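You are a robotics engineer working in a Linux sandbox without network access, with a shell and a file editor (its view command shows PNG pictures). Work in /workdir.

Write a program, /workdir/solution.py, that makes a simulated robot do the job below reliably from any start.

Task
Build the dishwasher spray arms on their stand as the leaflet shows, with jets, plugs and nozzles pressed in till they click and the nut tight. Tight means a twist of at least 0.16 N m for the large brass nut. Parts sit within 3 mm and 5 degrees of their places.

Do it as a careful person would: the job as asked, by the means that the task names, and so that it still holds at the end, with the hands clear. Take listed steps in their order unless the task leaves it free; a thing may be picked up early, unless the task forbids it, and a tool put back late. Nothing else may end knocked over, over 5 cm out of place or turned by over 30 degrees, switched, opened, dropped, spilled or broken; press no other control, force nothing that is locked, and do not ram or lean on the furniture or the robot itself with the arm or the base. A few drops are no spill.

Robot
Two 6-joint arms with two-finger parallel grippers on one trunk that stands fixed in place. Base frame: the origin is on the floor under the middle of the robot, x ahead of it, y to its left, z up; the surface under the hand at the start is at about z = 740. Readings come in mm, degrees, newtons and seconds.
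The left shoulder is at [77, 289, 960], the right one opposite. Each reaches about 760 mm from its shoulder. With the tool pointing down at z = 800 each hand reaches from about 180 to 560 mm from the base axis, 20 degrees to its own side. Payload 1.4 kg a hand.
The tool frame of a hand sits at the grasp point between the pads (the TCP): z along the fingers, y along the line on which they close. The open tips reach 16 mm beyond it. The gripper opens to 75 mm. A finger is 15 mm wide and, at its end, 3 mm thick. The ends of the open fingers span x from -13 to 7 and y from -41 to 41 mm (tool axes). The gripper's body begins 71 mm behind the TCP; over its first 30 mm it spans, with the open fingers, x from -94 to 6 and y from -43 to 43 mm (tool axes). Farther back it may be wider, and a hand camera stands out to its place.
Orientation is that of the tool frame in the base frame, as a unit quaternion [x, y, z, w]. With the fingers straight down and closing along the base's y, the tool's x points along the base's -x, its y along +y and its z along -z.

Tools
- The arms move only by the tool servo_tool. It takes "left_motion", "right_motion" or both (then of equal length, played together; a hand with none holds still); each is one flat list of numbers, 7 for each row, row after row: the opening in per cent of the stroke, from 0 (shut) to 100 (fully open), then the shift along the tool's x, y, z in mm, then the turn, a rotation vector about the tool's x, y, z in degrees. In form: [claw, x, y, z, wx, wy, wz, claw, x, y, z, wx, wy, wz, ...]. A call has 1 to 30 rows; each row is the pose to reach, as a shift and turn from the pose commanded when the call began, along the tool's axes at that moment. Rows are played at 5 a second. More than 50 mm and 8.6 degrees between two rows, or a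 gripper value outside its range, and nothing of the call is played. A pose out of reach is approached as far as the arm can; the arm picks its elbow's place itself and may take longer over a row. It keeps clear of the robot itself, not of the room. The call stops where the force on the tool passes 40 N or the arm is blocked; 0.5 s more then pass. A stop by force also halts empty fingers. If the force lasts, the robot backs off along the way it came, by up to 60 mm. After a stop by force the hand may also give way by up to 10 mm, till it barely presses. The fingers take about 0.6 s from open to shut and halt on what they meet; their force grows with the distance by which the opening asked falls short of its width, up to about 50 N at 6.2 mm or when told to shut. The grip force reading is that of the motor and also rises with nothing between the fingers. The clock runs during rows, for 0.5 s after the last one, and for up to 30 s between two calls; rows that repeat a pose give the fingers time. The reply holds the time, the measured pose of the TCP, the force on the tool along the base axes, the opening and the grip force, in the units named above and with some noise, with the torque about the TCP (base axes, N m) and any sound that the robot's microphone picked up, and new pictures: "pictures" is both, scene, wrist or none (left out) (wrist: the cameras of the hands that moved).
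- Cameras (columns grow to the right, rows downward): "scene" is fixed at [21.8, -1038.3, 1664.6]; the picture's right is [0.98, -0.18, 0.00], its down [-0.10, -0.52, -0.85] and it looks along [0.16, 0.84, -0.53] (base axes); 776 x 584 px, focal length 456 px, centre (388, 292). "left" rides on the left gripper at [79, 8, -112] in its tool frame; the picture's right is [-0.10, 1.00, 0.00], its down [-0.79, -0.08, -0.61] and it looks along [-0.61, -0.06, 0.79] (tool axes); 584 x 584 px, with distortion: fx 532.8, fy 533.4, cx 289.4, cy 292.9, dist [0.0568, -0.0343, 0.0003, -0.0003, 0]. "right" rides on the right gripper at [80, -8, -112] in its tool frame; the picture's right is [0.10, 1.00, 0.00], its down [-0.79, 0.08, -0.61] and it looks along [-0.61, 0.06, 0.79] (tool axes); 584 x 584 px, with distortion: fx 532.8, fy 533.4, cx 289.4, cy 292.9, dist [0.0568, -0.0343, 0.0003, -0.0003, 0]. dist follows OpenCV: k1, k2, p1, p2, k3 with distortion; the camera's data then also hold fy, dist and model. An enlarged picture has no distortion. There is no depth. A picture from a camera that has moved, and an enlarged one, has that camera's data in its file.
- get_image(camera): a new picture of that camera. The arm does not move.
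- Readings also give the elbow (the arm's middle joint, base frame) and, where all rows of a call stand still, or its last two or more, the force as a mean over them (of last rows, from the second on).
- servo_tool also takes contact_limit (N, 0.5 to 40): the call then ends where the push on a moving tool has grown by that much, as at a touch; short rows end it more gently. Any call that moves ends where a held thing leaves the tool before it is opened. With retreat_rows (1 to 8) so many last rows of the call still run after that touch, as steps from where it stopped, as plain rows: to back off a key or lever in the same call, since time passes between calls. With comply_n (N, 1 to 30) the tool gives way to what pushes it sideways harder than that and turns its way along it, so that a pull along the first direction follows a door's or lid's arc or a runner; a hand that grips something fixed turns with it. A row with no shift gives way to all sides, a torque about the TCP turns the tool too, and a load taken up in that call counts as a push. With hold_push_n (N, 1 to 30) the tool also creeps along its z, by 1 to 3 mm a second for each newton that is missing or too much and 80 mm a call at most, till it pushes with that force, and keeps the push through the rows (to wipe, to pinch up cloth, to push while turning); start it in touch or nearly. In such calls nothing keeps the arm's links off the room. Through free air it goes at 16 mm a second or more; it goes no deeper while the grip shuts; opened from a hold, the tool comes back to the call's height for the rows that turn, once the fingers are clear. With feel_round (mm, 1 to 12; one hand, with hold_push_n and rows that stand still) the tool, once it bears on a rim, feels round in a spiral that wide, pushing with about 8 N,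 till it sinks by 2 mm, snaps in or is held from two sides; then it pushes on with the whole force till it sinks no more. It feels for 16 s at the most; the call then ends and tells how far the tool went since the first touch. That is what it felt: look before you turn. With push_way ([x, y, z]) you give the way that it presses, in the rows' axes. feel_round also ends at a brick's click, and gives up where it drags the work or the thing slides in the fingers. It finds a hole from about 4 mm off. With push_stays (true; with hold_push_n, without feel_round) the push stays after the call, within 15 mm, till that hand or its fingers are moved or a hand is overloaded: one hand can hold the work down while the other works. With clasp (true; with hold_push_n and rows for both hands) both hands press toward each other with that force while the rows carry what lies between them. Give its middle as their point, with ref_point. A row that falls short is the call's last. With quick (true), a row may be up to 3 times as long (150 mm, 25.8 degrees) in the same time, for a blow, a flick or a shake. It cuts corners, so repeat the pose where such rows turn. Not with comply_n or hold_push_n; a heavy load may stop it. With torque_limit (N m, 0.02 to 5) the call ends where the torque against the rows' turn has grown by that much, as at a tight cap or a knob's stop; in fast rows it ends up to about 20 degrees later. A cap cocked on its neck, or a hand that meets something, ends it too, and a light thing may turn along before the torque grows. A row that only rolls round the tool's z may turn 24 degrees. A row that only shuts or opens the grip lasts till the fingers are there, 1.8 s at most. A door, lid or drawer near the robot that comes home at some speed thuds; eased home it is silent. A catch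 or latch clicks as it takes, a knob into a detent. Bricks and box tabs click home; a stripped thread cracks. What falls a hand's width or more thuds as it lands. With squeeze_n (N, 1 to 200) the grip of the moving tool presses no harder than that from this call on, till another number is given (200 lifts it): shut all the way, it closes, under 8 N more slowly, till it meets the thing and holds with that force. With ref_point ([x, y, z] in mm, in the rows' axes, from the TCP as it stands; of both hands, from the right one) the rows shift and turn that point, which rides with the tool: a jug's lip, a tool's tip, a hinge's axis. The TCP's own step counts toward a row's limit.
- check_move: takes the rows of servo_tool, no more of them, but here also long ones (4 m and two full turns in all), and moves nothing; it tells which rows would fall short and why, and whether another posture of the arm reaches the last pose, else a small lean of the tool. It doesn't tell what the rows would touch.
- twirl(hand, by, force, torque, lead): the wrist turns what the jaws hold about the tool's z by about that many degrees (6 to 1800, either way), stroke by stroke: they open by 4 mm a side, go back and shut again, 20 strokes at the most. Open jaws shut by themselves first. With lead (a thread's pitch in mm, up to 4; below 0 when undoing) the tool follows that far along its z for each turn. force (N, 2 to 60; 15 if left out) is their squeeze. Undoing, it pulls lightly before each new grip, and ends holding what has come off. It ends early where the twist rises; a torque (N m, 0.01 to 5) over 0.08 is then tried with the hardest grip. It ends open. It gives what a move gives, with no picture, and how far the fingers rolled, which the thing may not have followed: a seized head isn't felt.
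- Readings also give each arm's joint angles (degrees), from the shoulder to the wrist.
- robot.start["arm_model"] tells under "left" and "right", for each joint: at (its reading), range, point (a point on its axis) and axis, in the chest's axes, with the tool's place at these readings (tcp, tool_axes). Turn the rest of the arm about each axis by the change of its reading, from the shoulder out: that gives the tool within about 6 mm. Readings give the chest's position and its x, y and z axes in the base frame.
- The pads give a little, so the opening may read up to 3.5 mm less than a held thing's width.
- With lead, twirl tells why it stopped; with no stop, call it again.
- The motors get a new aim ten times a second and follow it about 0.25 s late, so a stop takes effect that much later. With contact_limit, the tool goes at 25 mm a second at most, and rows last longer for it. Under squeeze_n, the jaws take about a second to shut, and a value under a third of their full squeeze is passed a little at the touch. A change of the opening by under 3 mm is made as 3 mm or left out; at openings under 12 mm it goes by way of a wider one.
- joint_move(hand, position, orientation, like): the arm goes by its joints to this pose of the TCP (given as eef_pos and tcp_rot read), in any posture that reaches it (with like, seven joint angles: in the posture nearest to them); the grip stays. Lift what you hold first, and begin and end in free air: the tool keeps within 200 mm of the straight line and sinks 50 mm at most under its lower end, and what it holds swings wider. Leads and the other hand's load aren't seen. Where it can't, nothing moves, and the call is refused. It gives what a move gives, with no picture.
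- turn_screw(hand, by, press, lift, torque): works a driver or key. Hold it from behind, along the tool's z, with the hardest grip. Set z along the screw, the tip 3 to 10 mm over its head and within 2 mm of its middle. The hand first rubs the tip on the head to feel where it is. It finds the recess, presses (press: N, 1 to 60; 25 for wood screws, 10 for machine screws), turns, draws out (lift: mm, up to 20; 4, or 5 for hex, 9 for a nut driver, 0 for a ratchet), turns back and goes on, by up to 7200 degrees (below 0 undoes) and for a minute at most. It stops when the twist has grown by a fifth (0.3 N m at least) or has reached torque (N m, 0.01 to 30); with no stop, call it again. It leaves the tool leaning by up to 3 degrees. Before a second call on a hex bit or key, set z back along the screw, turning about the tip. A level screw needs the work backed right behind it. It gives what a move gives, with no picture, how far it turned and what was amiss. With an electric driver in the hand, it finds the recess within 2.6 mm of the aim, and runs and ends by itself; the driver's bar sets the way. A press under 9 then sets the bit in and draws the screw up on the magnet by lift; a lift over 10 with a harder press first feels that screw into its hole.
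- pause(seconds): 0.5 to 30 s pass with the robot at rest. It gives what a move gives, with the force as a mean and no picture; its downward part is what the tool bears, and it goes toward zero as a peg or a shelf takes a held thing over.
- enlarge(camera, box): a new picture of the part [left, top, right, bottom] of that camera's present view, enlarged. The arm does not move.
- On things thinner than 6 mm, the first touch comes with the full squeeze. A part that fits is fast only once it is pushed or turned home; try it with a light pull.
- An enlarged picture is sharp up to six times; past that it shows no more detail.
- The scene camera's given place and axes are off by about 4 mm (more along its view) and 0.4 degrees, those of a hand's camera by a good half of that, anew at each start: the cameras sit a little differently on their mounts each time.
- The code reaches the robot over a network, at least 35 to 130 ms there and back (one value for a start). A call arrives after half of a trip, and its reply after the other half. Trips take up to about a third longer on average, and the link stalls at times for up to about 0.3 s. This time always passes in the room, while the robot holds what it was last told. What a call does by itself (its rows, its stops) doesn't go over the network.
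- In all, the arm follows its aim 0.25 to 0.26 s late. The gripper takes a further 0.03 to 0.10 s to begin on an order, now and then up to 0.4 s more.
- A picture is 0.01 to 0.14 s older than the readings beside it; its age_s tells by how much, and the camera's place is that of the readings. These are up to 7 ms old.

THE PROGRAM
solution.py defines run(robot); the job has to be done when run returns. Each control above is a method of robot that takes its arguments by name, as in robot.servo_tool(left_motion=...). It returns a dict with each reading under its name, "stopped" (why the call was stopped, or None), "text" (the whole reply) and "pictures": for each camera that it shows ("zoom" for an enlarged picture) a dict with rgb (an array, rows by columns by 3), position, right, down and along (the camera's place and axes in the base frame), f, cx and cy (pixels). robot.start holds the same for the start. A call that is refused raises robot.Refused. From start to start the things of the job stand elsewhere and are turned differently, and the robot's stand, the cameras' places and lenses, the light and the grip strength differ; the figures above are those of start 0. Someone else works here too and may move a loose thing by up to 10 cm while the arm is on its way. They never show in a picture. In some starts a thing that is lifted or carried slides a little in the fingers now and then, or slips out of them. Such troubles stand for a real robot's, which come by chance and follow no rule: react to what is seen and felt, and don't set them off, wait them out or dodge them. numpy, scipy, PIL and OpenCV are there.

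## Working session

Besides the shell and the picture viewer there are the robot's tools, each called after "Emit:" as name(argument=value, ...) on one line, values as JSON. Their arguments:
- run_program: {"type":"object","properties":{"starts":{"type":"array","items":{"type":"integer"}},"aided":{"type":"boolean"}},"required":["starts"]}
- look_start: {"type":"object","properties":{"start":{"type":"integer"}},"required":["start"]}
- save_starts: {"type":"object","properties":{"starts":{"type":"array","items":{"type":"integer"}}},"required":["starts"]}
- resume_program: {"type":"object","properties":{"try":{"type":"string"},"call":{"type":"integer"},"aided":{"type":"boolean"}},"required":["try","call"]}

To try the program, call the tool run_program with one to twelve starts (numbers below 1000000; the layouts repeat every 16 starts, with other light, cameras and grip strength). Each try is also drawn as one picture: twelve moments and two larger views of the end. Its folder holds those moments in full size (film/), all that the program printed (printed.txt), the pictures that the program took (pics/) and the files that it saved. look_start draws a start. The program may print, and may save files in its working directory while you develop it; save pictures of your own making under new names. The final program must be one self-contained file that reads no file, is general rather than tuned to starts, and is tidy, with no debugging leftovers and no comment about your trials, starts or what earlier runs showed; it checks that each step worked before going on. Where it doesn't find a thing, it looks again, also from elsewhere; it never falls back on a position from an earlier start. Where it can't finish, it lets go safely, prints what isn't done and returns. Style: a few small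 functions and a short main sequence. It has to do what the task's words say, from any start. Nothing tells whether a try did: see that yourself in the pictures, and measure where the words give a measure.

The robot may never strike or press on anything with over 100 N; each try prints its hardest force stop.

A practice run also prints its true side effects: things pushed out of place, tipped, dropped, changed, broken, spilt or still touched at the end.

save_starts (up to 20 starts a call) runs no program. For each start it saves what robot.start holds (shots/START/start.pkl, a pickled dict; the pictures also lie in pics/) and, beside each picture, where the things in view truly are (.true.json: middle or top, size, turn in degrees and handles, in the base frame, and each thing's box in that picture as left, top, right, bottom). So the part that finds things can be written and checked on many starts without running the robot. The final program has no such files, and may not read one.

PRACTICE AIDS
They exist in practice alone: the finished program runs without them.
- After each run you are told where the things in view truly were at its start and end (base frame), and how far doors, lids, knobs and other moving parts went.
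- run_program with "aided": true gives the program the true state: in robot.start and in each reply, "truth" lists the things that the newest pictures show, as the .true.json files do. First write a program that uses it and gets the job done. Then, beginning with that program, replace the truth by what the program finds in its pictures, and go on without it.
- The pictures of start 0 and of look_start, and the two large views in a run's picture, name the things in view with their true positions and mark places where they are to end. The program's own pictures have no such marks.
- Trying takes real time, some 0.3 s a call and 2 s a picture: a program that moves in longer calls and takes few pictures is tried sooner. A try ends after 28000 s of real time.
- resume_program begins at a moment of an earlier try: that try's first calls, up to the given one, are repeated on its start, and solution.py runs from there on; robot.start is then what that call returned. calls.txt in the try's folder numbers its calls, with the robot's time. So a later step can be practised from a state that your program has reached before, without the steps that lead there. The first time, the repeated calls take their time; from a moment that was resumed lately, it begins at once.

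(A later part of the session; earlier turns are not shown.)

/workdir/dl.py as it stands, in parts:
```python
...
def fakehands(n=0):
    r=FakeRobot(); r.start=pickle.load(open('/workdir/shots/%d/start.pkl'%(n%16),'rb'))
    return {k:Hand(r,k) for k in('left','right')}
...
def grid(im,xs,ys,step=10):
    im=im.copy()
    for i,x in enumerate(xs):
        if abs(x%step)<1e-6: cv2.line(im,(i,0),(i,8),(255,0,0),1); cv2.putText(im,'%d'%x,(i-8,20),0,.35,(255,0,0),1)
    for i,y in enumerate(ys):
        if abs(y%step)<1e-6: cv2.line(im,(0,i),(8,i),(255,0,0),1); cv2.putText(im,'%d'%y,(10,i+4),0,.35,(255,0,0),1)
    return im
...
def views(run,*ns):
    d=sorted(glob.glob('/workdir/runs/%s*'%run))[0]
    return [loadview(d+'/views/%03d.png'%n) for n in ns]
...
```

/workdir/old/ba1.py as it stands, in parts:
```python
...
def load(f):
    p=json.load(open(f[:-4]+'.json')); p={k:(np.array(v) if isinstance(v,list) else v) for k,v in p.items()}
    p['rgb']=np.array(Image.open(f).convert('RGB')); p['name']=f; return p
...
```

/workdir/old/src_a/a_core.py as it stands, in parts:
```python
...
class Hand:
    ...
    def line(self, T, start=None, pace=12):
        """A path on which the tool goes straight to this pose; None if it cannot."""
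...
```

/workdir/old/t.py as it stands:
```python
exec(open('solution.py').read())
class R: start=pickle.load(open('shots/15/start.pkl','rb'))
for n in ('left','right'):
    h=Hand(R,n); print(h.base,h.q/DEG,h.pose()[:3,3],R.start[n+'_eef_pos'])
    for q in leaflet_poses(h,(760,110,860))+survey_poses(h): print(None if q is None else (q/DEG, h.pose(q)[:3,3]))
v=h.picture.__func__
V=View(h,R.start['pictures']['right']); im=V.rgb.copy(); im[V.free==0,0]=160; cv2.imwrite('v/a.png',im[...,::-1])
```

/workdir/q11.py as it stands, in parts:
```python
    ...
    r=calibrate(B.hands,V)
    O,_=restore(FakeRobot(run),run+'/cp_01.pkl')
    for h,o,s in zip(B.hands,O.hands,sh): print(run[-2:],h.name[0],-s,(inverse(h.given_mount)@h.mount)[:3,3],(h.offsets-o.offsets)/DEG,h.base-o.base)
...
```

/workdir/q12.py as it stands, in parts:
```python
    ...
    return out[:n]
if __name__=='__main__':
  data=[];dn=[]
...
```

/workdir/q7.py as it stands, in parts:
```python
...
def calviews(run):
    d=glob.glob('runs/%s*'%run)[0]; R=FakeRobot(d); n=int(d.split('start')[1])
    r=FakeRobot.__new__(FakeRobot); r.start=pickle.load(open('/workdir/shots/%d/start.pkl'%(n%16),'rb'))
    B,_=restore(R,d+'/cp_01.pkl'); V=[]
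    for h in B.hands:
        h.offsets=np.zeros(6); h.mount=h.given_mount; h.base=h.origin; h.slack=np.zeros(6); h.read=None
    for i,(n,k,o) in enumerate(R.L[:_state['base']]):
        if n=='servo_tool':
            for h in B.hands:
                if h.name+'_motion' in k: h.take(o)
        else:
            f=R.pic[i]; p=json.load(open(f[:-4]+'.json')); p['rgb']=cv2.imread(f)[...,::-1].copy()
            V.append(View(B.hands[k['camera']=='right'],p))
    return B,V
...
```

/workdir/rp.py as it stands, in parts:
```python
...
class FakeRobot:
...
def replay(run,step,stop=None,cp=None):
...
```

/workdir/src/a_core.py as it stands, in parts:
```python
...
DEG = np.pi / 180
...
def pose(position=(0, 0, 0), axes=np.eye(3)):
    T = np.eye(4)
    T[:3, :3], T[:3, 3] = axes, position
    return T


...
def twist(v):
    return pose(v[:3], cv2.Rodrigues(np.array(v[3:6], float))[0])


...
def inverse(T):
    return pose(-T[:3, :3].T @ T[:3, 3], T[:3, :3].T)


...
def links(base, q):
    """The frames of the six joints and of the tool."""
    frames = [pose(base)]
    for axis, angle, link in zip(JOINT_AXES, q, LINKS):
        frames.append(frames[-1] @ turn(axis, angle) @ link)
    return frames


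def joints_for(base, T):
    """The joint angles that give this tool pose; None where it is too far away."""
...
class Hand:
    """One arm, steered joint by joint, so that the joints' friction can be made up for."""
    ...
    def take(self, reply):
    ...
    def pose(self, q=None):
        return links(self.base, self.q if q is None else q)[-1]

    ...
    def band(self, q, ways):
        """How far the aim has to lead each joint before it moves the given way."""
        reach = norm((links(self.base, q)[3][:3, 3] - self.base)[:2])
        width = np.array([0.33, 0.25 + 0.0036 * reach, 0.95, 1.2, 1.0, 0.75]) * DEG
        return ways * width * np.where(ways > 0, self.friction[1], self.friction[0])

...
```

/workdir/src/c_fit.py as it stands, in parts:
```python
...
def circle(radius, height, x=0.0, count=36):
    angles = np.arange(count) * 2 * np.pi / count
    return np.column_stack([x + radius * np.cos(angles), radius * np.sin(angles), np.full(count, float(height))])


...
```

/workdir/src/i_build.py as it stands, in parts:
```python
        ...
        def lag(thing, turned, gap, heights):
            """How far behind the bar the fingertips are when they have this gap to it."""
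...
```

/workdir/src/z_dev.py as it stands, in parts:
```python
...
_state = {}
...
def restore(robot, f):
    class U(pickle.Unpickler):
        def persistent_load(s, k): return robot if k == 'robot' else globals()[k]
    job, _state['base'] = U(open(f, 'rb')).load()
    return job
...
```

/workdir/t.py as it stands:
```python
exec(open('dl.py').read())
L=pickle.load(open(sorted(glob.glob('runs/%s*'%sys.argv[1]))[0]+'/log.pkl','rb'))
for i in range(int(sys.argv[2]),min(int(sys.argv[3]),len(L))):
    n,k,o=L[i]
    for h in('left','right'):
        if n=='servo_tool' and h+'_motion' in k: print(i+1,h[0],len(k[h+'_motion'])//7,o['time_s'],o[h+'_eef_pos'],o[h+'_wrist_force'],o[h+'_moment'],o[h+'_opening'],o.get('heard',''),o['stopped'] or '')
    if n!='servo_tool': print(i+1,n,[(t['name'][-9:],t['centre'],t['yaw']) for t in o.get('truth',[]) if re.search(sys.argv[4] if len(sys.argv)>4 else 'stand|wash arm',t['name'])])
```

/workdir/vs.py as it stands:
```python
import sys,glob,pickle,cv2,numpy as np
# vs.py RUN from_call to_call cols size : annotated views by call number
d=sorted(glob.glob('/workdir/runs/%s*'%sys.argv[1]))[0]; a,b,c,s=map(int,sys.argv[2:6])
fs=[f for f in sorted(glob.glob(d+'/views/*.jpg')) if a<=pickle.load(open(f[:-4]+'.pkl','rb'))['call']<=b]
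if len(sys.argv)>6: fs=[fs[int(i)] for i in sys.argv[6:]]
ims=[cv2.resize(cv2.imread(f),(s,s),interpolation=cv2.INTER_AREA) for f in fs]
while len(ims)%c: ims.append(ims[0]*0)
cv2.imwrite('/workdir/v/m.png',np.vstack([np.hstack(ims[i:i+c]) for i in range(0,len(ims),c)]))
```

View /workdir/v/m.png

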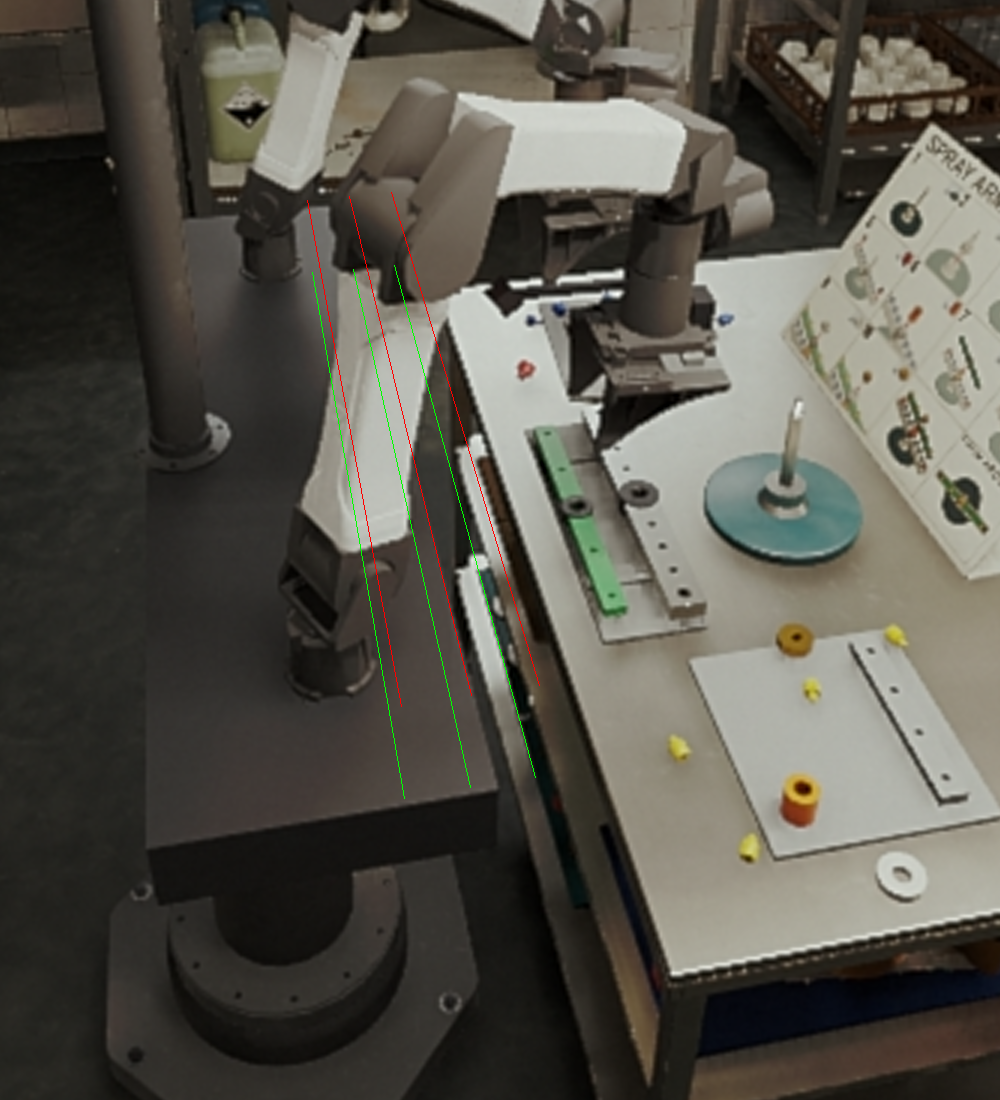

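```bash
cd /workdir; grep -c "out of reach, appr" runs/0[34]*/notes.txt | grep -v ":0"; grep -h "out of reach, appr" runs/03[89]*/notes.txt runs/040*/notes.txt | cut -c1-250 | grep -v "robot's body" | head -12; grep -h "STOP" runs/040*/notes.txt | cut -c1-300; awk '/===== 7 /{f=1} f' runs/040_start59/notes.txt | cut -c1-200 | head -32; python - <<'EOF'
import pickle
L=pickle.load(open('/workdir/runs/040_start62/log.pkl','rb'))
print(L[191][2].keys()); print({k:v for k,v in L[191][2].items() if 'left' not in k and 'right' not in k})
EOF
grep -rl joint_move old *.py src 2>/dev/null | head
```

```text
runs/037_start50/notes.txt:21
runs/037_start52/notes.txt:17
runs/040_start59/notes.txt:29
runs/040_start62/notes.txt:2
[565 1266s] TEXT left hand out of reach, approached as far as the arm can: row 2 (row 2: joint 4 at its end (1 is at the shoulder); short by 16.0 mm and 8.0 degrees)
[566 1267s] TEXT left hand out of reach, approached as far as the arm can: row 1 (row 1: joint 4 at its end (1 is at the shoulder); short by 43.0 mm and 2.0 degrees)
[567 1270s] TEXT right hand out of reach, approached as far as the arm can: row 10 (row 10: the arm would meet the other arm; short by 30.0 mm and 3.0 degrees)
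[570 1281s] TEXT left hand out of reach, approached as far as the arm can: row 1 (row 1: joint 4 at its end (1 is at the shoulder); short by 37.0 mm and 4.0 degrees)
[573 1284s] TEXT left hand out of reach, approached as far as the arm can: row 3 (row 3: joint 4 at its end (1 is at the shoulder); short by 14.0 mm and 1.0 degrees)
[574 1287s] TEXT right hand out of reach, approached as far as the arm can: row 16 (row 16: the arm would meet the other arm; short by 12.0 mm and 1.0 degrees)
[577 1292s] TEXT left hand out of reach, approached as far as the arm can: row 1 (row 1: joint 4 at its end (1 is at the shoulder); short by 42.0 mm and 4.0 degrees)
[594 1325s] TEXT left hand out of reach, approached as far as the arm can: row 19 (row 19: the arm can't take that pose from this posture; short by 7.0 mm and 0.0 degrees)
[595 1327s] TEXT left hand out of reach, approached as far as the arm can: row 3 (row 3: joint 6 at its end (1 is at the shoulder); short by 7.0 mm and 3.0 degrees)
[596 1331s] TEXT left hand out of reach, approached as far as the arm can: row 4 (row 4: the arm can't take that pose from this posture; short by 21.0 mm and 6.0 degrees)
[599 1344s] TEXT left hand out of reach, approached as far as the arm can: row 3 (row 3: joint 6 at its end (1 is at the shoulder); short by 8.0 mm and 4.0 degrees)
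[600 1346s] TEXT left hand out of reach, approached as far as the arm can: row 1 (row 1: joint 6 at its end (1 is at the shoulder); short by 24.0 mm and 5.0 degrees)
[530 1218s] STOP stopped in row 1 (left hand): the held thing left the tool; the commanded pose is now the measured one
[393 989s] STOP stopped in row 5 (left hand): the arm was blocked; the commanded pose is now the measured one
[496 1168s] ===== 7 jet 3 cpu 128
[496 1168s] holes [7.   0.78 7.   0.62 7.  ]
[496 1168s] direct blue jet [503.2  198.18 756.65] 1.68 left
[498 1172s] refit blue jet [503.19 197.98 755.64] [-0.01 -0.2  -1.02] [2.62 0.54 1.35] 0.85
[509 1181s] gripped left 3.66 14.1 [ 2.94 -0.09  2.85]
[511 1184s] load blue jet [-3.07 -0.63 19.22] [-5.44 -0.63  3.34] [-0.6  11.14 -0.77] 0.6 1 14.1
[511 1184s] setting left 0.08 -34.0
[513 1192s] load blue jet [-3.25 -0.46 19.6 ] [-0.18  0.16  0.38] [-1.38  0.63 -1.01] 0.6 1 14.1
[513 1193s] measure [-3.79 -6.3  16.05] [6.95 0.32] [-1.58  0.3   0.27] 126.4 1 0.76
[513 1193s] landing 6.6 15.12
[518 1200s] load blue jet [-3.   -0.3  19.36] [ 0.25  0.16 -0.25] [-1.2   0.5  -0.67] 0.66 1 13.8
[518 1200s] measure [-3.15 -0.49  4.87] [ 6.75 -1.32] [-1.67  0.5   0.31] 126.4 1 0.84
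[518 1200s] landing 1.85 4.14
[523 1206s] load blue jet [-2.62 -0.06 19.17] [ 0.39  0.23 -0.18] [-1.93  2.53 -1.11] 0.68 1 13.8
[523 1207s] measure [-1.49 -0.89  4.44] [8.16 0.97] [-1.33 -0.18  0.34] 126.4 1 0.83
[523 1207s] landing 0.96 3.72
[528 1215s] load blue jet [-2.39  0.12 18.67] [ 0.23  0.19 -0.51] [-1.46 -0.8  -0.87] 0.71 1 13.8
[528 1216s] measure [-1.66  0.36  4.15] [10.22 -0.13] [-1.26 -0.39  0.42] 126.3 1 0.84
[528 1216s] landing 0.61 3.53
[530 1218s] STOP stopped in row 1 (left hand): the held thing left the tool; the commanded pose is now the measured one
[530 1218s] TEXT heard: thud
[530 1218s] TEXT stopped in row 1 (left hand): the held thing left the tool; the commanded pose is now the measured one
[530 1218s] TROUBLE the left arm was stopped in row 1 (left hand): the held thing left the tool; the commanded pose is now the measured one
[534 1228s] find stand 0.58
[534 1229s] angle steel wash arm 125.81 [-0.41 -0.39 -0.64] 0.73
[534 1229s] colours [1.] [0.]
[534 1229s] holes [7.   0.71 7.   0.62 7.  ]
[534 1229s] direct blue jet [326.6  317.37 756.52] inf None
[534 1231s] detour [254.3  267.64 748.06] 1.42 0.24 left [314.   -28.   771.13]
[537 1238s] refit blue jet [256.36 268.18 752.46] [2.06 0.54 4.41] [-0.32  0.28  0.1 ] 0.81
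[544 1243s] gripped left 0.42 14.1 [ 0.3  -0.15  0.17]
[546 1246s] load blue jet [ 2.11 -0.12 11.21] [-0.3  -0.12 -0.45] [ 0.02 -0.1  -0.11] 0.66 1 14.1
dict_keys(['stopped', 'time_s', 'left_eef_pos', 'left_tcp_rot', 'left_wrist_force', 'left_moment', 'left_opening', 'left_gripper_force', 'left_joint angles', 'left_elbow', 'left hand out of reach, approached as far as the arm can', 'right_eef_pos', 'right_tcp_rot', 'right_wrist_force', 'right_moment', 'right_opening', 'right_gripper_force', 'right_joint angles', 'right_elbow', "left joints allow a turn about the tool's z of", 'chest position', 'chest axes', 'head pan, tilt', 'truth'])
{'stopped': None, 'time_s': 320.1, 'chest position': [0.1, -0.2, 960.0], 'chest axes': [[1.0, 0.0, 0.0], [0.0, 1.0, 0.0], [0.0, 0.0, 1.0]], 'head pan, tilt': [0.7, 60.0], 'truth': [{'name': 'spray arm stand', 'centre': [486.0, 95.0, 812.0], 'size': [156.0, 156.0, 145.0], 'yaw': 163.0, 'tilt': 0, 'foot_top_z': [740.0, 885.0]}, {'name': 'white bearing ring', 'centre': [277.0, -364.0, 745.0], 'size': [36.0, 36.0, 10.0], 'yaw': -8.0, 'tilt': 0, 'foot_top_z': [740.0, 750.0]}, {'name': 'steel wash arm', 'centre': [486.0, 95.0, 801.0], 'size': [300.0, 40.0, 22.0], 'yaw': -51.0, 'tilt': 0, 'foot_top_z': [790.0, 812.0]}, {'name': 'orange spacer', 'centre': [261.0, -174.0, 755.0], 'size': [28.0, 28.0, 30.0], 'yaw': -138.0, 'tilt': 0, 'foot_top_z': [740.0, 770.0]}, {'name': 'green rinse arm', 'centre': [285.0, 42.0, 762.0], 'size': [270.0, 32.0, 16.0], 'yaw': -88.0, 'tilt': 0, 'foot_top_z': [754.0, 770.0]}, {'name': 'white bearing ring', 'centre': [486.0, 95.0, 785.0], 'size': [36.0, 36.0, 10.0], 'yaw': -104.0, 'tilt': 0, 'foot_top_z': [780.0, 790.0]}, {'name': 'blue wash jet', 'centre': [284.0, 316.0, 748.0], 'size': [16.0, 16.0, 21.0], 'yaw': 150.0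, 'tilt': 90, 'foot_top_z': [738.0, 758.0]}, {'name': 'blue wash jet', 'centre': [419.0, 177.0, 810.0], 'size': [16.0, 16.0, 21.0], 'yaw': -143.0, 'tilt': 1, 'foot_top_z': [799.0, 820.0]}, {'name': 'blue wash jet', 'centre': [370.0, 324.0, 756.0], 'size': [16.0, 16.0, 21.0], 'yaw': -57.0, 'tilt': 90, 'foot_top_z': [747.0, 765.0]}, {'name': 'blue wash jet', 'centre': [426.0, 337.0, 756.0], 'size': [16.0, 16.0, 21.0], 'yaw': -22.0, 'tilt': 90, 'foot_top_z': [746.0, 766.0]}, {'name': 'blue wash jet', 'centre': [440.0, 152.0, 811.0], 'size': [16.0, 16.0, 21.0], 'yaw': -127.0, 'tilt': 0, 'foot_top_z': [800.0, 821.0]}, {'name': 'blue wash jet', 'centre': [339.0, -96.0, 756.0], 'size': [16.0, 16.0, 21.0], 'yaw': -102.0, 'tilt': 90, 'foot_top_z': [745.0, 767.0]}, {'name': 'red end plug', 'centre': [537.0, 358.0, 750.0], 'size': [22.0, 22.0, 21.0], 'yaw': -124.0, 'tilt': 180, 'foot_top_z': [740.0, 761.0]}, {'name': 'red end plug', 'centre': [409.0, 411.0, 758.0], 'size': [22.0, 22.0, 21.0], 'yaw': 99.0, 'tilt': 59, 'foot_top_z': [741.0, 775.0]}, {'name': 'yellow rinse nozzle', 'centre': [297.0, -304.0, 747.0], 'size': [14.0, 14.0, 20.0], 'yaw': -26.0, 'tilt': 90, 'foot_top_z': [738.0, 756.0]}, {'name': 'yellow rinse nozzle', 'centre': [528.0, -340.0, 747.0], 'size': [14.0, 14.0, 20.0], 'yaw': -98.0, 'tilt': 90, 'foot_top_z': [740.0, 754.0]}]}
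old/e1.py
```

```bash
cd /workdir; python t.py 040_start59 496 512 'jet|board' | cut -c1-200; python vs.py 040_start59 497 513 3 560; grep -h "gripped" runs/040*/notes.txt | awk '{print $5}' | sort -n | awk '{a[NR]=$1} END{print NR, a[int(NR*.5)],a[int(NR*.8)],a[int(NR*.9)],a[int(NR*.95)]}'; grep "gripped" runs/040*/notes.txt | awk '$5>1.3 && $5<20' | cut -c6-120
```

```text
497 l 23 696.1 [507.9, 207.7, 808.8] [-7.5, -2.4, 0.8] [0.08, -0.04, 0.01] 27.3  
498 enlarge [(' wash jet', [439.0, 369.0, 748.0], -79.0), (' wash jet', [412.0, 15.0, 810.0], -162.0), (' wash jet', [504.0, 195.0, 756.0], -161.0), (' wash jet', [333.0, 319.0, 756.0], -77.0), (' was
499 l 5 698.0 [506.5, 205.9, 781.1] [0.0, 0.8, 2.3] [-0.12, 0.03, -0.06] 27.3  
500 l 1 698.9 [505.6, 206.0, 781.2] [-4.0, 0.4, 1.1] [0.1, -0.05, 0.03] 27.3  
501 l 1 699.7 [502.3, 206.1, 775.3] [-6.1, -1.1, 0.9] [0.11, -0.07, -0.02] 27.3  
502 l 1 700.8 [503.1, 206.4, 777.6] [1.5, 0.3, -1.8] [0.1, -0.02, 0.06] 27.3  
503 l 1 701.6 [503.4, 206.2, 777.8] [-0.1, 0.2, -2.3] [0.05, -0.01, 0.05] 27.3  
504 l 4 703.1 [505.9, 205.7, 769.5] [-0.2, 2.3, 4.6] [-0.07, 0.11, -0.09] 27.3  
505 l 1 703.9 [506.5, 206.0, 770.1] [3.0, 0.4, 3.3] [0.04, 0.16, -0.02] 27.3  
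506 l 1 704.8 [505.5, 205.6, 764.1] [1.3, 1.4, 2.1] [0.02, 0.01, -0.02] 27.3  
507 l 1 705.6 [506.2, 206.1, 763.5] [-4.8, -1.4, 0.9] [-0.05, -0.06, -0.06] 27.3  
508 l 1 706.4 [509.9, 206.7, 767.2] [-7.9, -1.2, 1.6] [-0.11, -0.05, 0.05] 27.3  
509 l 5 708.1 [508.7, 207.1, 768.0] [-4.8, -0.3, 1.5] [-0.01, 0.02, -0.01] 14.1  
510 l 6 710.1 [509.0, 207.7, 805.5] [-0.6, 0.6, -3.7] [0.0, -0.09, 0.01] 14.1  
511 enlarge [(' wash jet', [439.0, 369.0, 748.0], -79.0), (' wash jet', [412.0, 15.0, 810.0], -162.0), (' wash jet', [508.0, 192.0, 792.0], -122.0), (' wash jet', [333.0, 317.0, 756.0], -84.0), (' was
512 l 24 715.9 [422.7, -26.6, 860.2] [-0.5, 0.3, 2.9] [0.0, 0.1, 0.06] 14.1  
198 0.77 1.07 2.24 42.61
040_start57/notes.txt:[256 690s] gripped left 1.73 14.5 [ 0.49 -0.04  1.3 ]
040_start58/notes.txt:[542 1317s] gripped left 2.73 19.7 [ 1.46 -0.04  2.6 ]
040_start58/notes.txt:[584 1385s] gripped left 3.06 19.7 [-2.4  -0.31 -2.5 ]
040_start59/notes.txt:[88 312s] gripped right 1.64 32.7 [-0.51  0.94  1.51]
040_start59/notes.txt:[509 1181s] gripped left 3.66 14.1 [ 2.94 -0.09  2.85]
040_start60/notes.txt:[84 393s] gripped right 2.59 32.4 [-2.16  1.22  0.66]
040_start60/notes.txt:[127 496s] gripped right 2.21 14.2 [-0.46 -0.04 -0.32]
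040_start60/notes.txt:[245 757s] gripped left 1.33 14.2 [-0.32 -0.52 -1.29]
040_start60/notes.txt:[728 1722s] gripped right 2.24 25.1 [ 0.27 -0.14 -0.01]
040_start60/notes.txt:[749 1756s] gripped left 14.43 19.1 [ 5.42 -2.59 19.9 ]
040_start60/notes.txt:[770 1796s] gripped left 1.95 25.2 [1.76 0.2  2.14]
040_start63/notes.txt:[86 341s] gripped right 1.96 32.4 [-1.47 -2.63  0.8 ]
040_start63/notes.txt:[211 621s] gripped left 1.6 19.9 [-1.49  0.64 -1.3 ]
040_start63/notes.txt:[550 1337s] gripped left 1.32 31.2 [-0.44  0.49 -1.29]
040_start63/notes.txt:[648 1549s] gripped right 1.35 19.1 [-0.1   2.46  0.6 ]
040_start63/notes.txt:[770 1829s] gripped right 1.46 12.1 [0.34 0.79 0.88]
040_start63/notes.txt:[961 2265s] gripped left 3.69 18.7 [-1.65  0.97 -3.24]
040_start64/notes.txt:[308 912s] gripped right 1.39 14.0 [0.7  2.27 0.37]
040_start64/notes.txt:[583 1648s] gripped left 10.61 19.1 [ 5.44 -2.58  8.11]
040_start66/notes.txt:[623 1374s] gripped left 3.42 20.2 [ 2.42  1.05 -4.75]
040_start67/notes.txt:[421 1169s] gripped left 2.91 19.9 [-0.98  0.28 -2.64]
```

View /workdir/v/m.png

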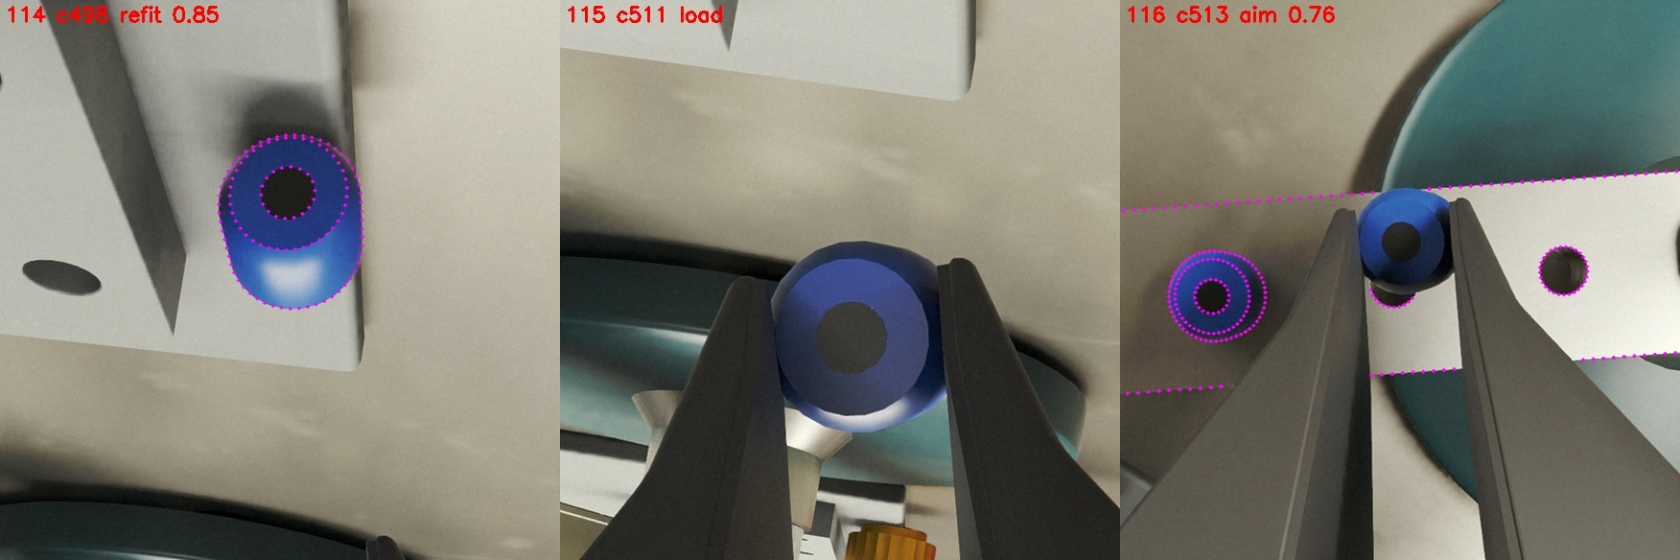

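```bash
cd /workdir; cat > q26.py <<'EOF'
exec(open('dl.py').read())
for d in sorted(glob.glob('runs/040*')):
    fs=sorted(glob.glob(d+'/cp_*.pkl'))
    for f in [fs[min(1,len(fs)-1)],fs[len(fs)//2],fs[-1]]:
        b,_=restore(FakeRobot(),f)
        print(d[-2:],f[-6:-4],*[h.friction.round(1).tolist() for h in b.hands])
EOF
python q26.py | sed 's/, / /g'; cat > q27.py <<'EOF'
exec(open('rp.py').read())
_play=Hand.play
def play(s,aims,**k):
    b=s.read.copy(); _play(s,aims,**k)
    if R.i>lo: print(R.i,'lead',(aims[-1]-b)/DEG,'moved',(s.read-b)/DEG,'lag',(s.aim-s.read)/DEG)
Hand.play=play
lo=int(sys.argv[3]); replay(sys.argv[1],int(sys.argv[2]),int(sys.argv[4])); h=B.hands[0]; print(h.band(h.q,np.ones(6))/DEG,h.band(h.q,-np.ones(6))/DEG,h.q/DEG)
EOF
timeout 100 python q27.py 040_start59 7 497 509
```

```text
56 02 [[1.1 1.1 1.1 1.0 1.1 1.0] [0.9 0.9 1.0 0.9 1.1 1.0]] [[1.0 1.1 1.3 1.0 0.9 0.9] [1.1 0.9 1.2 0.9 0.9 1.0]]
56 06 [[1.2 1.2 1.1 1.1 1.1 1.0] [1.0 0.8 1.1 0.9 1.1 1.0]] [[1.0 1.1 1.3 1.0 0.9 0.9] [1.1 0.9 1.2 0.9 0.9 1.0]]
56 10 [[1.4 1.2 1.0 1.1 1.2 1.1] [1.1 0.8 1.0 1.0 1.2 0.9]] [[1.0 1.1 1.3 1.0 0.9 0.9] [1.1 0.9 1.2 0.9 0.9 1.0]]
57 02 [[1.3 1.1 1.1 1.0 1.2 1.1] [1.1 0.9 1.0 0.9 1.2 1.2]] [[1.3 1.2 1.1 1.0 1.0 1.3] [1.3 0.8 1.0 0.8 1.0 1.3]]
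57 09 [[1.3 1.1 1.1 1.4 1.2 1.0] [1.2 0.9 1.0 0.9 1.2 1.5]] [[1.3 1.0 1.2 0.9 1.0 1.3] [1.4 0.9 1.0 0.7 1.0 1.3]]
57 17 [[1.4 1.0 1.4 0.9 1.1 1.1] [1.0 0.9 0.8 1.1 1.3 1.5]] [[1.3 0.9 1.4 0.9 1.0 1.4] [1.4 1.0 0.7 0.8 0.9 1.2]]
58 02 [[1.1 1.0 1.1 1.0 1.2 1.1] [1.1 0.9 0.9 1.0 1.2 1.0]] [[1.0 1.2 1.1 1.1 1.0 1.1] [1.0 0.9 1.0 1.1 1.1 1.2]]
58 09 [[1.1 1.3 0.8 1.3 1.2 1.1] [1.3 0.7 1.2 0.9 1.2 1.1]] [[1.0 1.2 1.2 1.2 1.1 1.3] [1.0 1.0 1.0 1.3 1.1 1.2]]
58 16 [[1.2 1.3 0.8 1.4 1.2 1.1] [1.4 0.7 1.4 0.8 1.2 1.3]] [[1.1 1.1 1.3 1.2 1.0 1.2] [0.8 0.9 1.0 1.2 1.1 1.3]]
59 02 [[1.1 1.0 1.2 1.1 1.0 1.1] [1.2 1.0 1.0 1.0 1.0 1.2]] [[1.0 1.0 1.1 1.2 1.0 1.2] [1.1 0.9 1.1 1.2 1.0 1.2]]
59 04 [[1.1 1.0 1.2 1.1 1.0 1.1] [1.3 1.0 1.0 1.0 1.0 1.2]] [[1.0 1.1 1.1 1.2 1.0 1.2] [1.1 0.9 1.1 1.2 1.0 1.2]]
59 07 [[1.3 1.1 1.4 1.2 0.9 1.5] [1.2 0.8 1.1 1.3 1.1 1.0]] [[1.0 1.2 1.4 1.3 1.0 1.1] [1.2 0.9 1.0 1.2 1.0 1.2]]
60 02 [[1.1 1.0 1.0 1.0 1.1 1.0] [1.2 0.9 0.9 1.0 1.0 1.0]] [[1.1 1.2 1.2 1.2 1.1 0.9] [1.1 0.9 1.0 1.1 1.1 1.1]]
60 08 [[1.1 1.0 1.2 1.1 1.1 1.0] [1.3 0.8 0.8 1.0 1.0 1.0]] [[1.2 1.3 1.0 1.0 1.1 0.8] [1.1 0.8 0.9 1.1 1.1 1.0]]
60 15 [[1.4 1.2 1.3 1.2 1.2 0.9] [1.5 0.7 0.8 1.1 1.1 1.0]] [[1.5 1.2 1.1 0.9 1.1 0.8] [1.4 0.9 0.8 1.1 1.1 1.0]]
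61 02 [[1.0 1.1 1.1 1.0 1.0 1.0] [1.1 0.9 1.1 1.0 1.0 1.2]] [[1.3 1.0 1.1 0.8 1.1 1.0] [1.2 0.9 0.9 1.0 1.2 0.9]]
61 07 [[1.1 1.2 1.1 1.0 1.0 1.1] [1.3 0.8 1.0 0.9 1.0 1.3]] [[1.3 1.0 1.1 0.8 1.1 1.1] [1.3 0.8 1.0 1.0 1.2 0.9]]
61 12 [[1.4 1.1 1.0 1.0 1.0 1.1] [1.8 0.7 1.0 0.9 0.9 1.5]] [[1.2 1.1 1.1 0.9 1.1 1.0] [1.2 0.8 1.1 0.9 1.2 0.9]]
62 02 [[0.9 1.1 0.9 1.1 1.1 1.0] [1.2 0.9 1.0 1.1 1.0 1.0]] [[1.0 1.0 1.1 1.1 1.1 0.9] [1.0 0.9 0.9 1.2 1.1 1.1]]
62 05 [[0.8 1.1 1.1 1.1 1.1 1.1] [1.2 0.9 0.9 1.1 0.9 1.1]] [[1.0 1.0 1.1 1.1 1.1 0.9] [1.0 0.9 0.9 1.2 1.1 1.1]]
62 08 [[0.9 1.1 1.1 1.2 1.1 1.0] [1.4 0.9 0.8 1.2 0.9 1.1]] [[1.0 1.0 1.1 1.1 1.1 0.9] [1.0 0.9 0.9 1.2 1.1 1.1]]
63 02 [[1.2 1.0 1.1 1.0 1.0 1.2] [1.2 0.9 0.9 1.1 1.0 1.1]] [[1.2 1.1 1.2 1.0 1.0 1.0] [1.1 0.9 0.9 0.9 1.0 1.1]]
63 10 [[1.1 1.1 0.9 1.0 1.0 1.3] [1.2 0.9 0.9 1.0 0.9 1.2]] [[1.6 1.1 1.2 1.1 1.1 1.2] [1.2 0.7 1.0 1.0 1.1 1.1]]
63 18 [[1.0 1.1 0.9 1.3 1.0 1.3] [1.2 0.9 1.0 1.0 0.9 1.3]] [[1.6 1.1 1.1 1.2 1.2 1.2] [1.6 0.9 1.0 0.8 1.1 1.2]]
64 02 [[1.1 1.0 1.0 1.0 1.2 1.0] [1.3 0.8 1.0 0.9 1.2 0.9]] [[1.2 1.1 1.3 1.0 1.1 1.2] [1.2 0.9 1.0 1.0 1.2 1.3]]
64 07 [[1.1 1.2 1.1 1.0 1.2 0.9] [1.2 0.8 1.0 0.9 1.1 1.0]] [[1.2 1.2 1.4 0.9 1.1 1.2] [1.2 0.9 1.0 1.2 1.2 1.3]]
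64 12 [[1.3 1.0 1.2 1.0 1.2 0.9] [1.2 0.8 1.0 1.0 1.2 0.9]] [[1.5 1.1 1.4 1.1 1.2 1.4] [1.2 0.8 0.9 1.1 1.2 1.1]]
65 01 [[1.0 1.0 1.0 1.1 1.0 1.0] [1.3 1.0 1.0 1.0 1.0 1.0]] [[1.0 1.1 1.1 1.1 1.1 0.9] [1.0 1.0 1.0 1.0 1.2 0.9]]
65 01 [[1.0 1.0 1.0 1.1 1.0 1.0] [1.3 1.0 1.0 1.0 1.0 1.0]] [[1.0 1.1 1.1 1.1 1.1 0.9] [1.0 1.0 1.0 1.0 1.2 0.9]]
65 01 [[1.0 1.0 1.0 1.1 1.0 1.0] [1.3 1.0 1.0 1.0 1.0 1.0]] [[1.0 1.1 1.1 1.1 1.1 0.9] [1.0 1.0 1.0 1.0 1.2 0.9]]
66 02 [[1.1 1.1 1.2 1.2 0.9 1.2] [1.3 0.9 1.1 1.1 1.0 1.2]] [[1.1 1.1 1.2 1.1 0.9 1.1] [1.1 0.9 0.9 1.0 1.0 1.1]]
66 06 [[1.3 1.1 1.4 1.3 0.9 1.2] [1.5 0.9 1.0 1.2 0.9 1.3]] [[1.4 1.1 1.3 1.1 0.9 1.2] [1.2 1.0 0.9 1.1 1.0 1.0]]
66 11 [[1.5 1.3 1.8 1.3 0.9 1.2] [1.5 0.8 1.0 1.3 0.9 1.2]] [[1.3 1.0 1.3 1.2 0.9 1.2] [1.2 1.0 0.9 1.2 0.9 1.1]]
67 02 [[1.0 1.1 1.2 1.1 1.1 1.1] [1.3 0.9 1.0 1.1 1.1 0.9]] [[1.1 1.1 1.1 1.1 1.1 1.0] [1.1 0.9 1.1 1.1 1.1 1.0]]
67 09 [[1.1 1.3 1.4 1.3 1.1 1.0] [1.1 0.9 0.9 1.3 1.2 1.1]] [[1.1 1.1 1.1 1.1 1.1 1.0] [1.1 0.9 1.1 1.1 1.1 1.0]]
67 16 [[1.4 1.3 1.6 1.2 1.1 1.2] [1.0 0.8 0.9 1.4 1.3 0.9]] [[1.1 1.0 1.1 1.2 1.1 1.0] [1.2 0.9 1.1 1.1 1.1 1.0]]
[496] holes [7.   0.78 7.   0.62 7.  ]
[496] direct blue jet [503.2  198.18 756.65] 1.68 left
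[498] refit blue jet [503.19 197.98 755.64] [-0.01 -0.2  -1.02] [2.62 0.54 1.35] 0.85
499 lead [-1.45  2.24  5.34 -8.68  3.07 -4.8 ] moved [-0.81  1.01  3.9  -7.03  1.79 -3.7 ] lag [-0.63  1.22  1.45 -1.65  1.28 -1.11]
500 lead [-0.17  1.46  0.43  1.46 -1.04  1.05] moved [ 0.04 -0.01  0.07  0.17 -0.09  0.01] lag [-0.21  1.47  0.36  1.29 -0.95  1.04]
501 lead [-0.17  1.74  0.36  0.56 -1.21  0.29] moved [ 0.07  0.84  0.01  0.19 -0.2   0.  ] lag [-0.25  0.9   0.35  0.37 -1.01  0.29]
502 lead [-0.17 -2.26  0.35  0.37 -1.12  1.  ] moved [ 0.11 -0.21 -0.09  0.22 -0.2   0.3 ] lag [-0.28 -2.05  0.44  0.15 -0.92  0.7 ]
503 lead [-0.17 -2.49  0.43  0.15 -0.35  1.32] moved [-0.02 -0.04  0.02  0.04 -0.01  0.59] lag [-0.15 -2.45  0.41  0.12 -0.33  0.73]
504 lead [-0.83  2.26  1.92 -4.33  1.82 -2.  ] moved [-0.19  0.69  0.44 -2.15  0.4  -0.89] lag [-0.64  1.57  1.48 -2.18  1.42 -1.11]
505 lead [-0.17  0.6   2.07 -2.81 -0.96 -0.45] moved [ 0.08 -0.01 -0.09  0.02 -0.11 -0.  ] lag [-0.25  0.62  2.16 -2.83 -0.85 -0.44]
506 lead [-0.17  0.6   3.42 -4.4  -1.03 -0.44] moved [ 0.17  0.05  1.62 -2.11 -0.67 -0.1 ] lag [-0.34  0.56  1.81 -2.29 -0.36 -0.35]
507 lead [-0.17  0.56  0.43 -0.63  1.28 -1.01] moved [ 0.   -0.07  0.2  -0.46  0.19 -0.21] lag [-0.18  0.63  0.23 -0.16  1.09 -0.8 ]
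508 lead [-0.17  0.6  -1.34  1.72  1.39  0.87] moved [ 0.02 -0.04 -0.99  0.58  0.19  0.1 ] lag [-0.19  0.64 -0.35  1.14  1.2   0.77]
509 lead [0. 0. 0. 0. 0. 0.] moved [ 0.02 -0.04 -0.12  0.5   0.1  -0.1 ] lag [-0.02  0.04  0.12 -0.5  -0.1   0.1 ]
[509] gripped left 3.66 14.1 [ 2.94 -0.09  2.85]
[0.41 1.51 1.07 1.39 1.08 0.72] [-0.43 -2.1  -1.35 -1.57 -0.87 -1.12] [ -0.66  60.05 -20.3   59.6  -45.44  83.64]
```

```bash
cd /workdir; cat > q28.py <<'EOF'
exec(open('dl.py').read())
import matplotlib; matplotlib.use('Agg'); import matplotlib.pyplot as plt
def series(run,name):
    d=glob.glob('runs/%s*'%run)[0]; L=pickle.load(open(d+'/log.pkl','rb')); h=fakehands(int(d.split('start')[1]))[name]
    def meas(o): return pose(o[name+'_eef_pos'],Rotation.from_quat(o[name+'_tcp_rot']).as_matrix())
    C=None; out=[]
    for i,(n,k,o) in enumerate(L):
        if n!='servo_tool': continue
        if C is None and name+'_motion' not in k: C0=meas(o)
        if name+'_motion' not in k: continue
        if C is None:
            b,_=restore(FakeRobot(),d+'/cp_01.pkl'); hh=b.hands[name=='right']; h.origin=h.base=hh.origin
            # go back from the checkpoint's sent pose
            C=links(hh.origin,hh.sent)[-1]
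            for n2,k2,o2 in L[:_state['base']][::-1]:
                if name+'_motion' in k2:
                    r=np.array(k2[name+'_motion'][-6:]); C=C@inverse(twist(np.r_[r[:3],r[3:]*DEG]))
        rows=np.array(k[name+'_motion']).reshape(-1,7)[:,1:]*np.r_[1,1,1,[DEG]*3]
        Q=[joints_for(h.origin,C@twist(r)) for r in [rows[0]*0,*rows]]
        before=h.read; h.take(o); C=C@twist(rows[-1])
        if o['stopped'] or any('out of reach' in x for x in o): break
        if len(rows)>4 and all(q is not None for q in Q):
            ways=np.sign(Q[-1]-Q[max(-7,-len(Q))])*(abs(Q[-1]-Q[max(-7,-len(Q))])>4*DEG)*(np.sign(Q[-1]-Q[-4])==np.sign(Q[-1]-Q[max(-7,-len(Q))]))
            out.append((i,h.read.copy(),Q[-1]-h.read,ways))
    return h,out
if __name__=='__main__':
    fig,ax=plt.subplots(6,4,figsize=(19,13))
    for c,(run,name) in enumerate((('040_start59','left'),('040_start63','right'),('040_start60','left'),('040_start58','left'))):
        h,S=series(run,name)
        for j in range(6):
            for w,col in((1,'r'),(-1,'b')):
                P=[(i,lag[j]/DEG) for i,q,lag,ways in S if ways[j]==w]
                ax[j,c].plot(*np.array(P).T,col+'.'); ax[j,c].grid(True); ax[j,c].set_ylim(-2.8,2.8)
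    plt.tight_layout(); plt.savefig('v/m.png',dpi=90)
EOF
timeout 200 python q28.py
```

```text
Traceback (most recent call last):
  File "/workdir/q28.py", line 2, in <module>
    import matplotlib; matplotlib.use('Agg'); import matplotlib.pyplot as plt
    ^^^^^^^^^^^^^^^^^
ModuleNotFoundError: No module named 'matplotlib'
```

View /workdir/v/m.png

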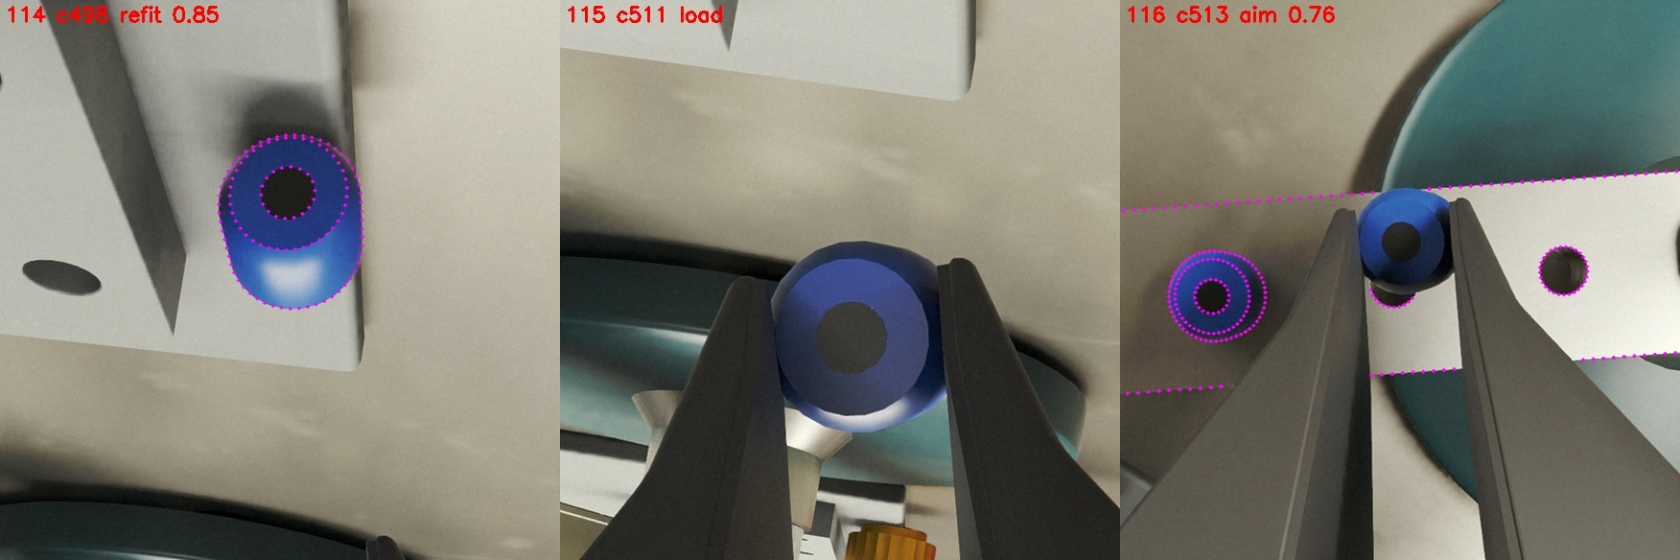

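```bash
cd /workdir; python - <<'EOF'
s=open('q28.py').read()
s=s.replace("import matplotlib; matplotlib.use('Agg'); import matplotlib.pyplot as plt\n","")
s=s[:s.index("if __name__")]+'''def plot(sets,w=450,h=190,ylim=2.8,xlim=1050):
    im=np.full((h,w,3),255,np.uint8)
    for y in range(-2,3): cv2.line(im,(0,int(h/2-y/ylim*h/2)),(w,int(h/2-y/ylim*h/2)),(200,200,200) if y else (90,90,90))
    for P,col in sets:
        for x,y in P: cv2.circle(im,(int(x/xlim*w),int(h/2-y/ylim*h/2)),2,col,-1)
    cv2.rectangle(im,(0,0),(w-1,h-1),(0,0,0)); return im
if __name__=='__main__':
    cols=[]
    for run,name in (('040_start59','left'),('040_start63','right'),('040_start60','left'),('040_start58','left')):
        h,S=series(run,name)
        cols.append(np.vstack([plot([([(i,lag[j]/DEG) for i,q,lag,ways in S if ways[j]==w],col) for w,col in ((1,(0,0,255)),(-1,(255,0,0)))]) for j in range(6)]))
    cv2.imwrite('v/m.png',np.hstack(cols))
'''
open('q28.py','w').write(s)
EOF
timeout 200 python q28.py
```

```text
(no output)
```

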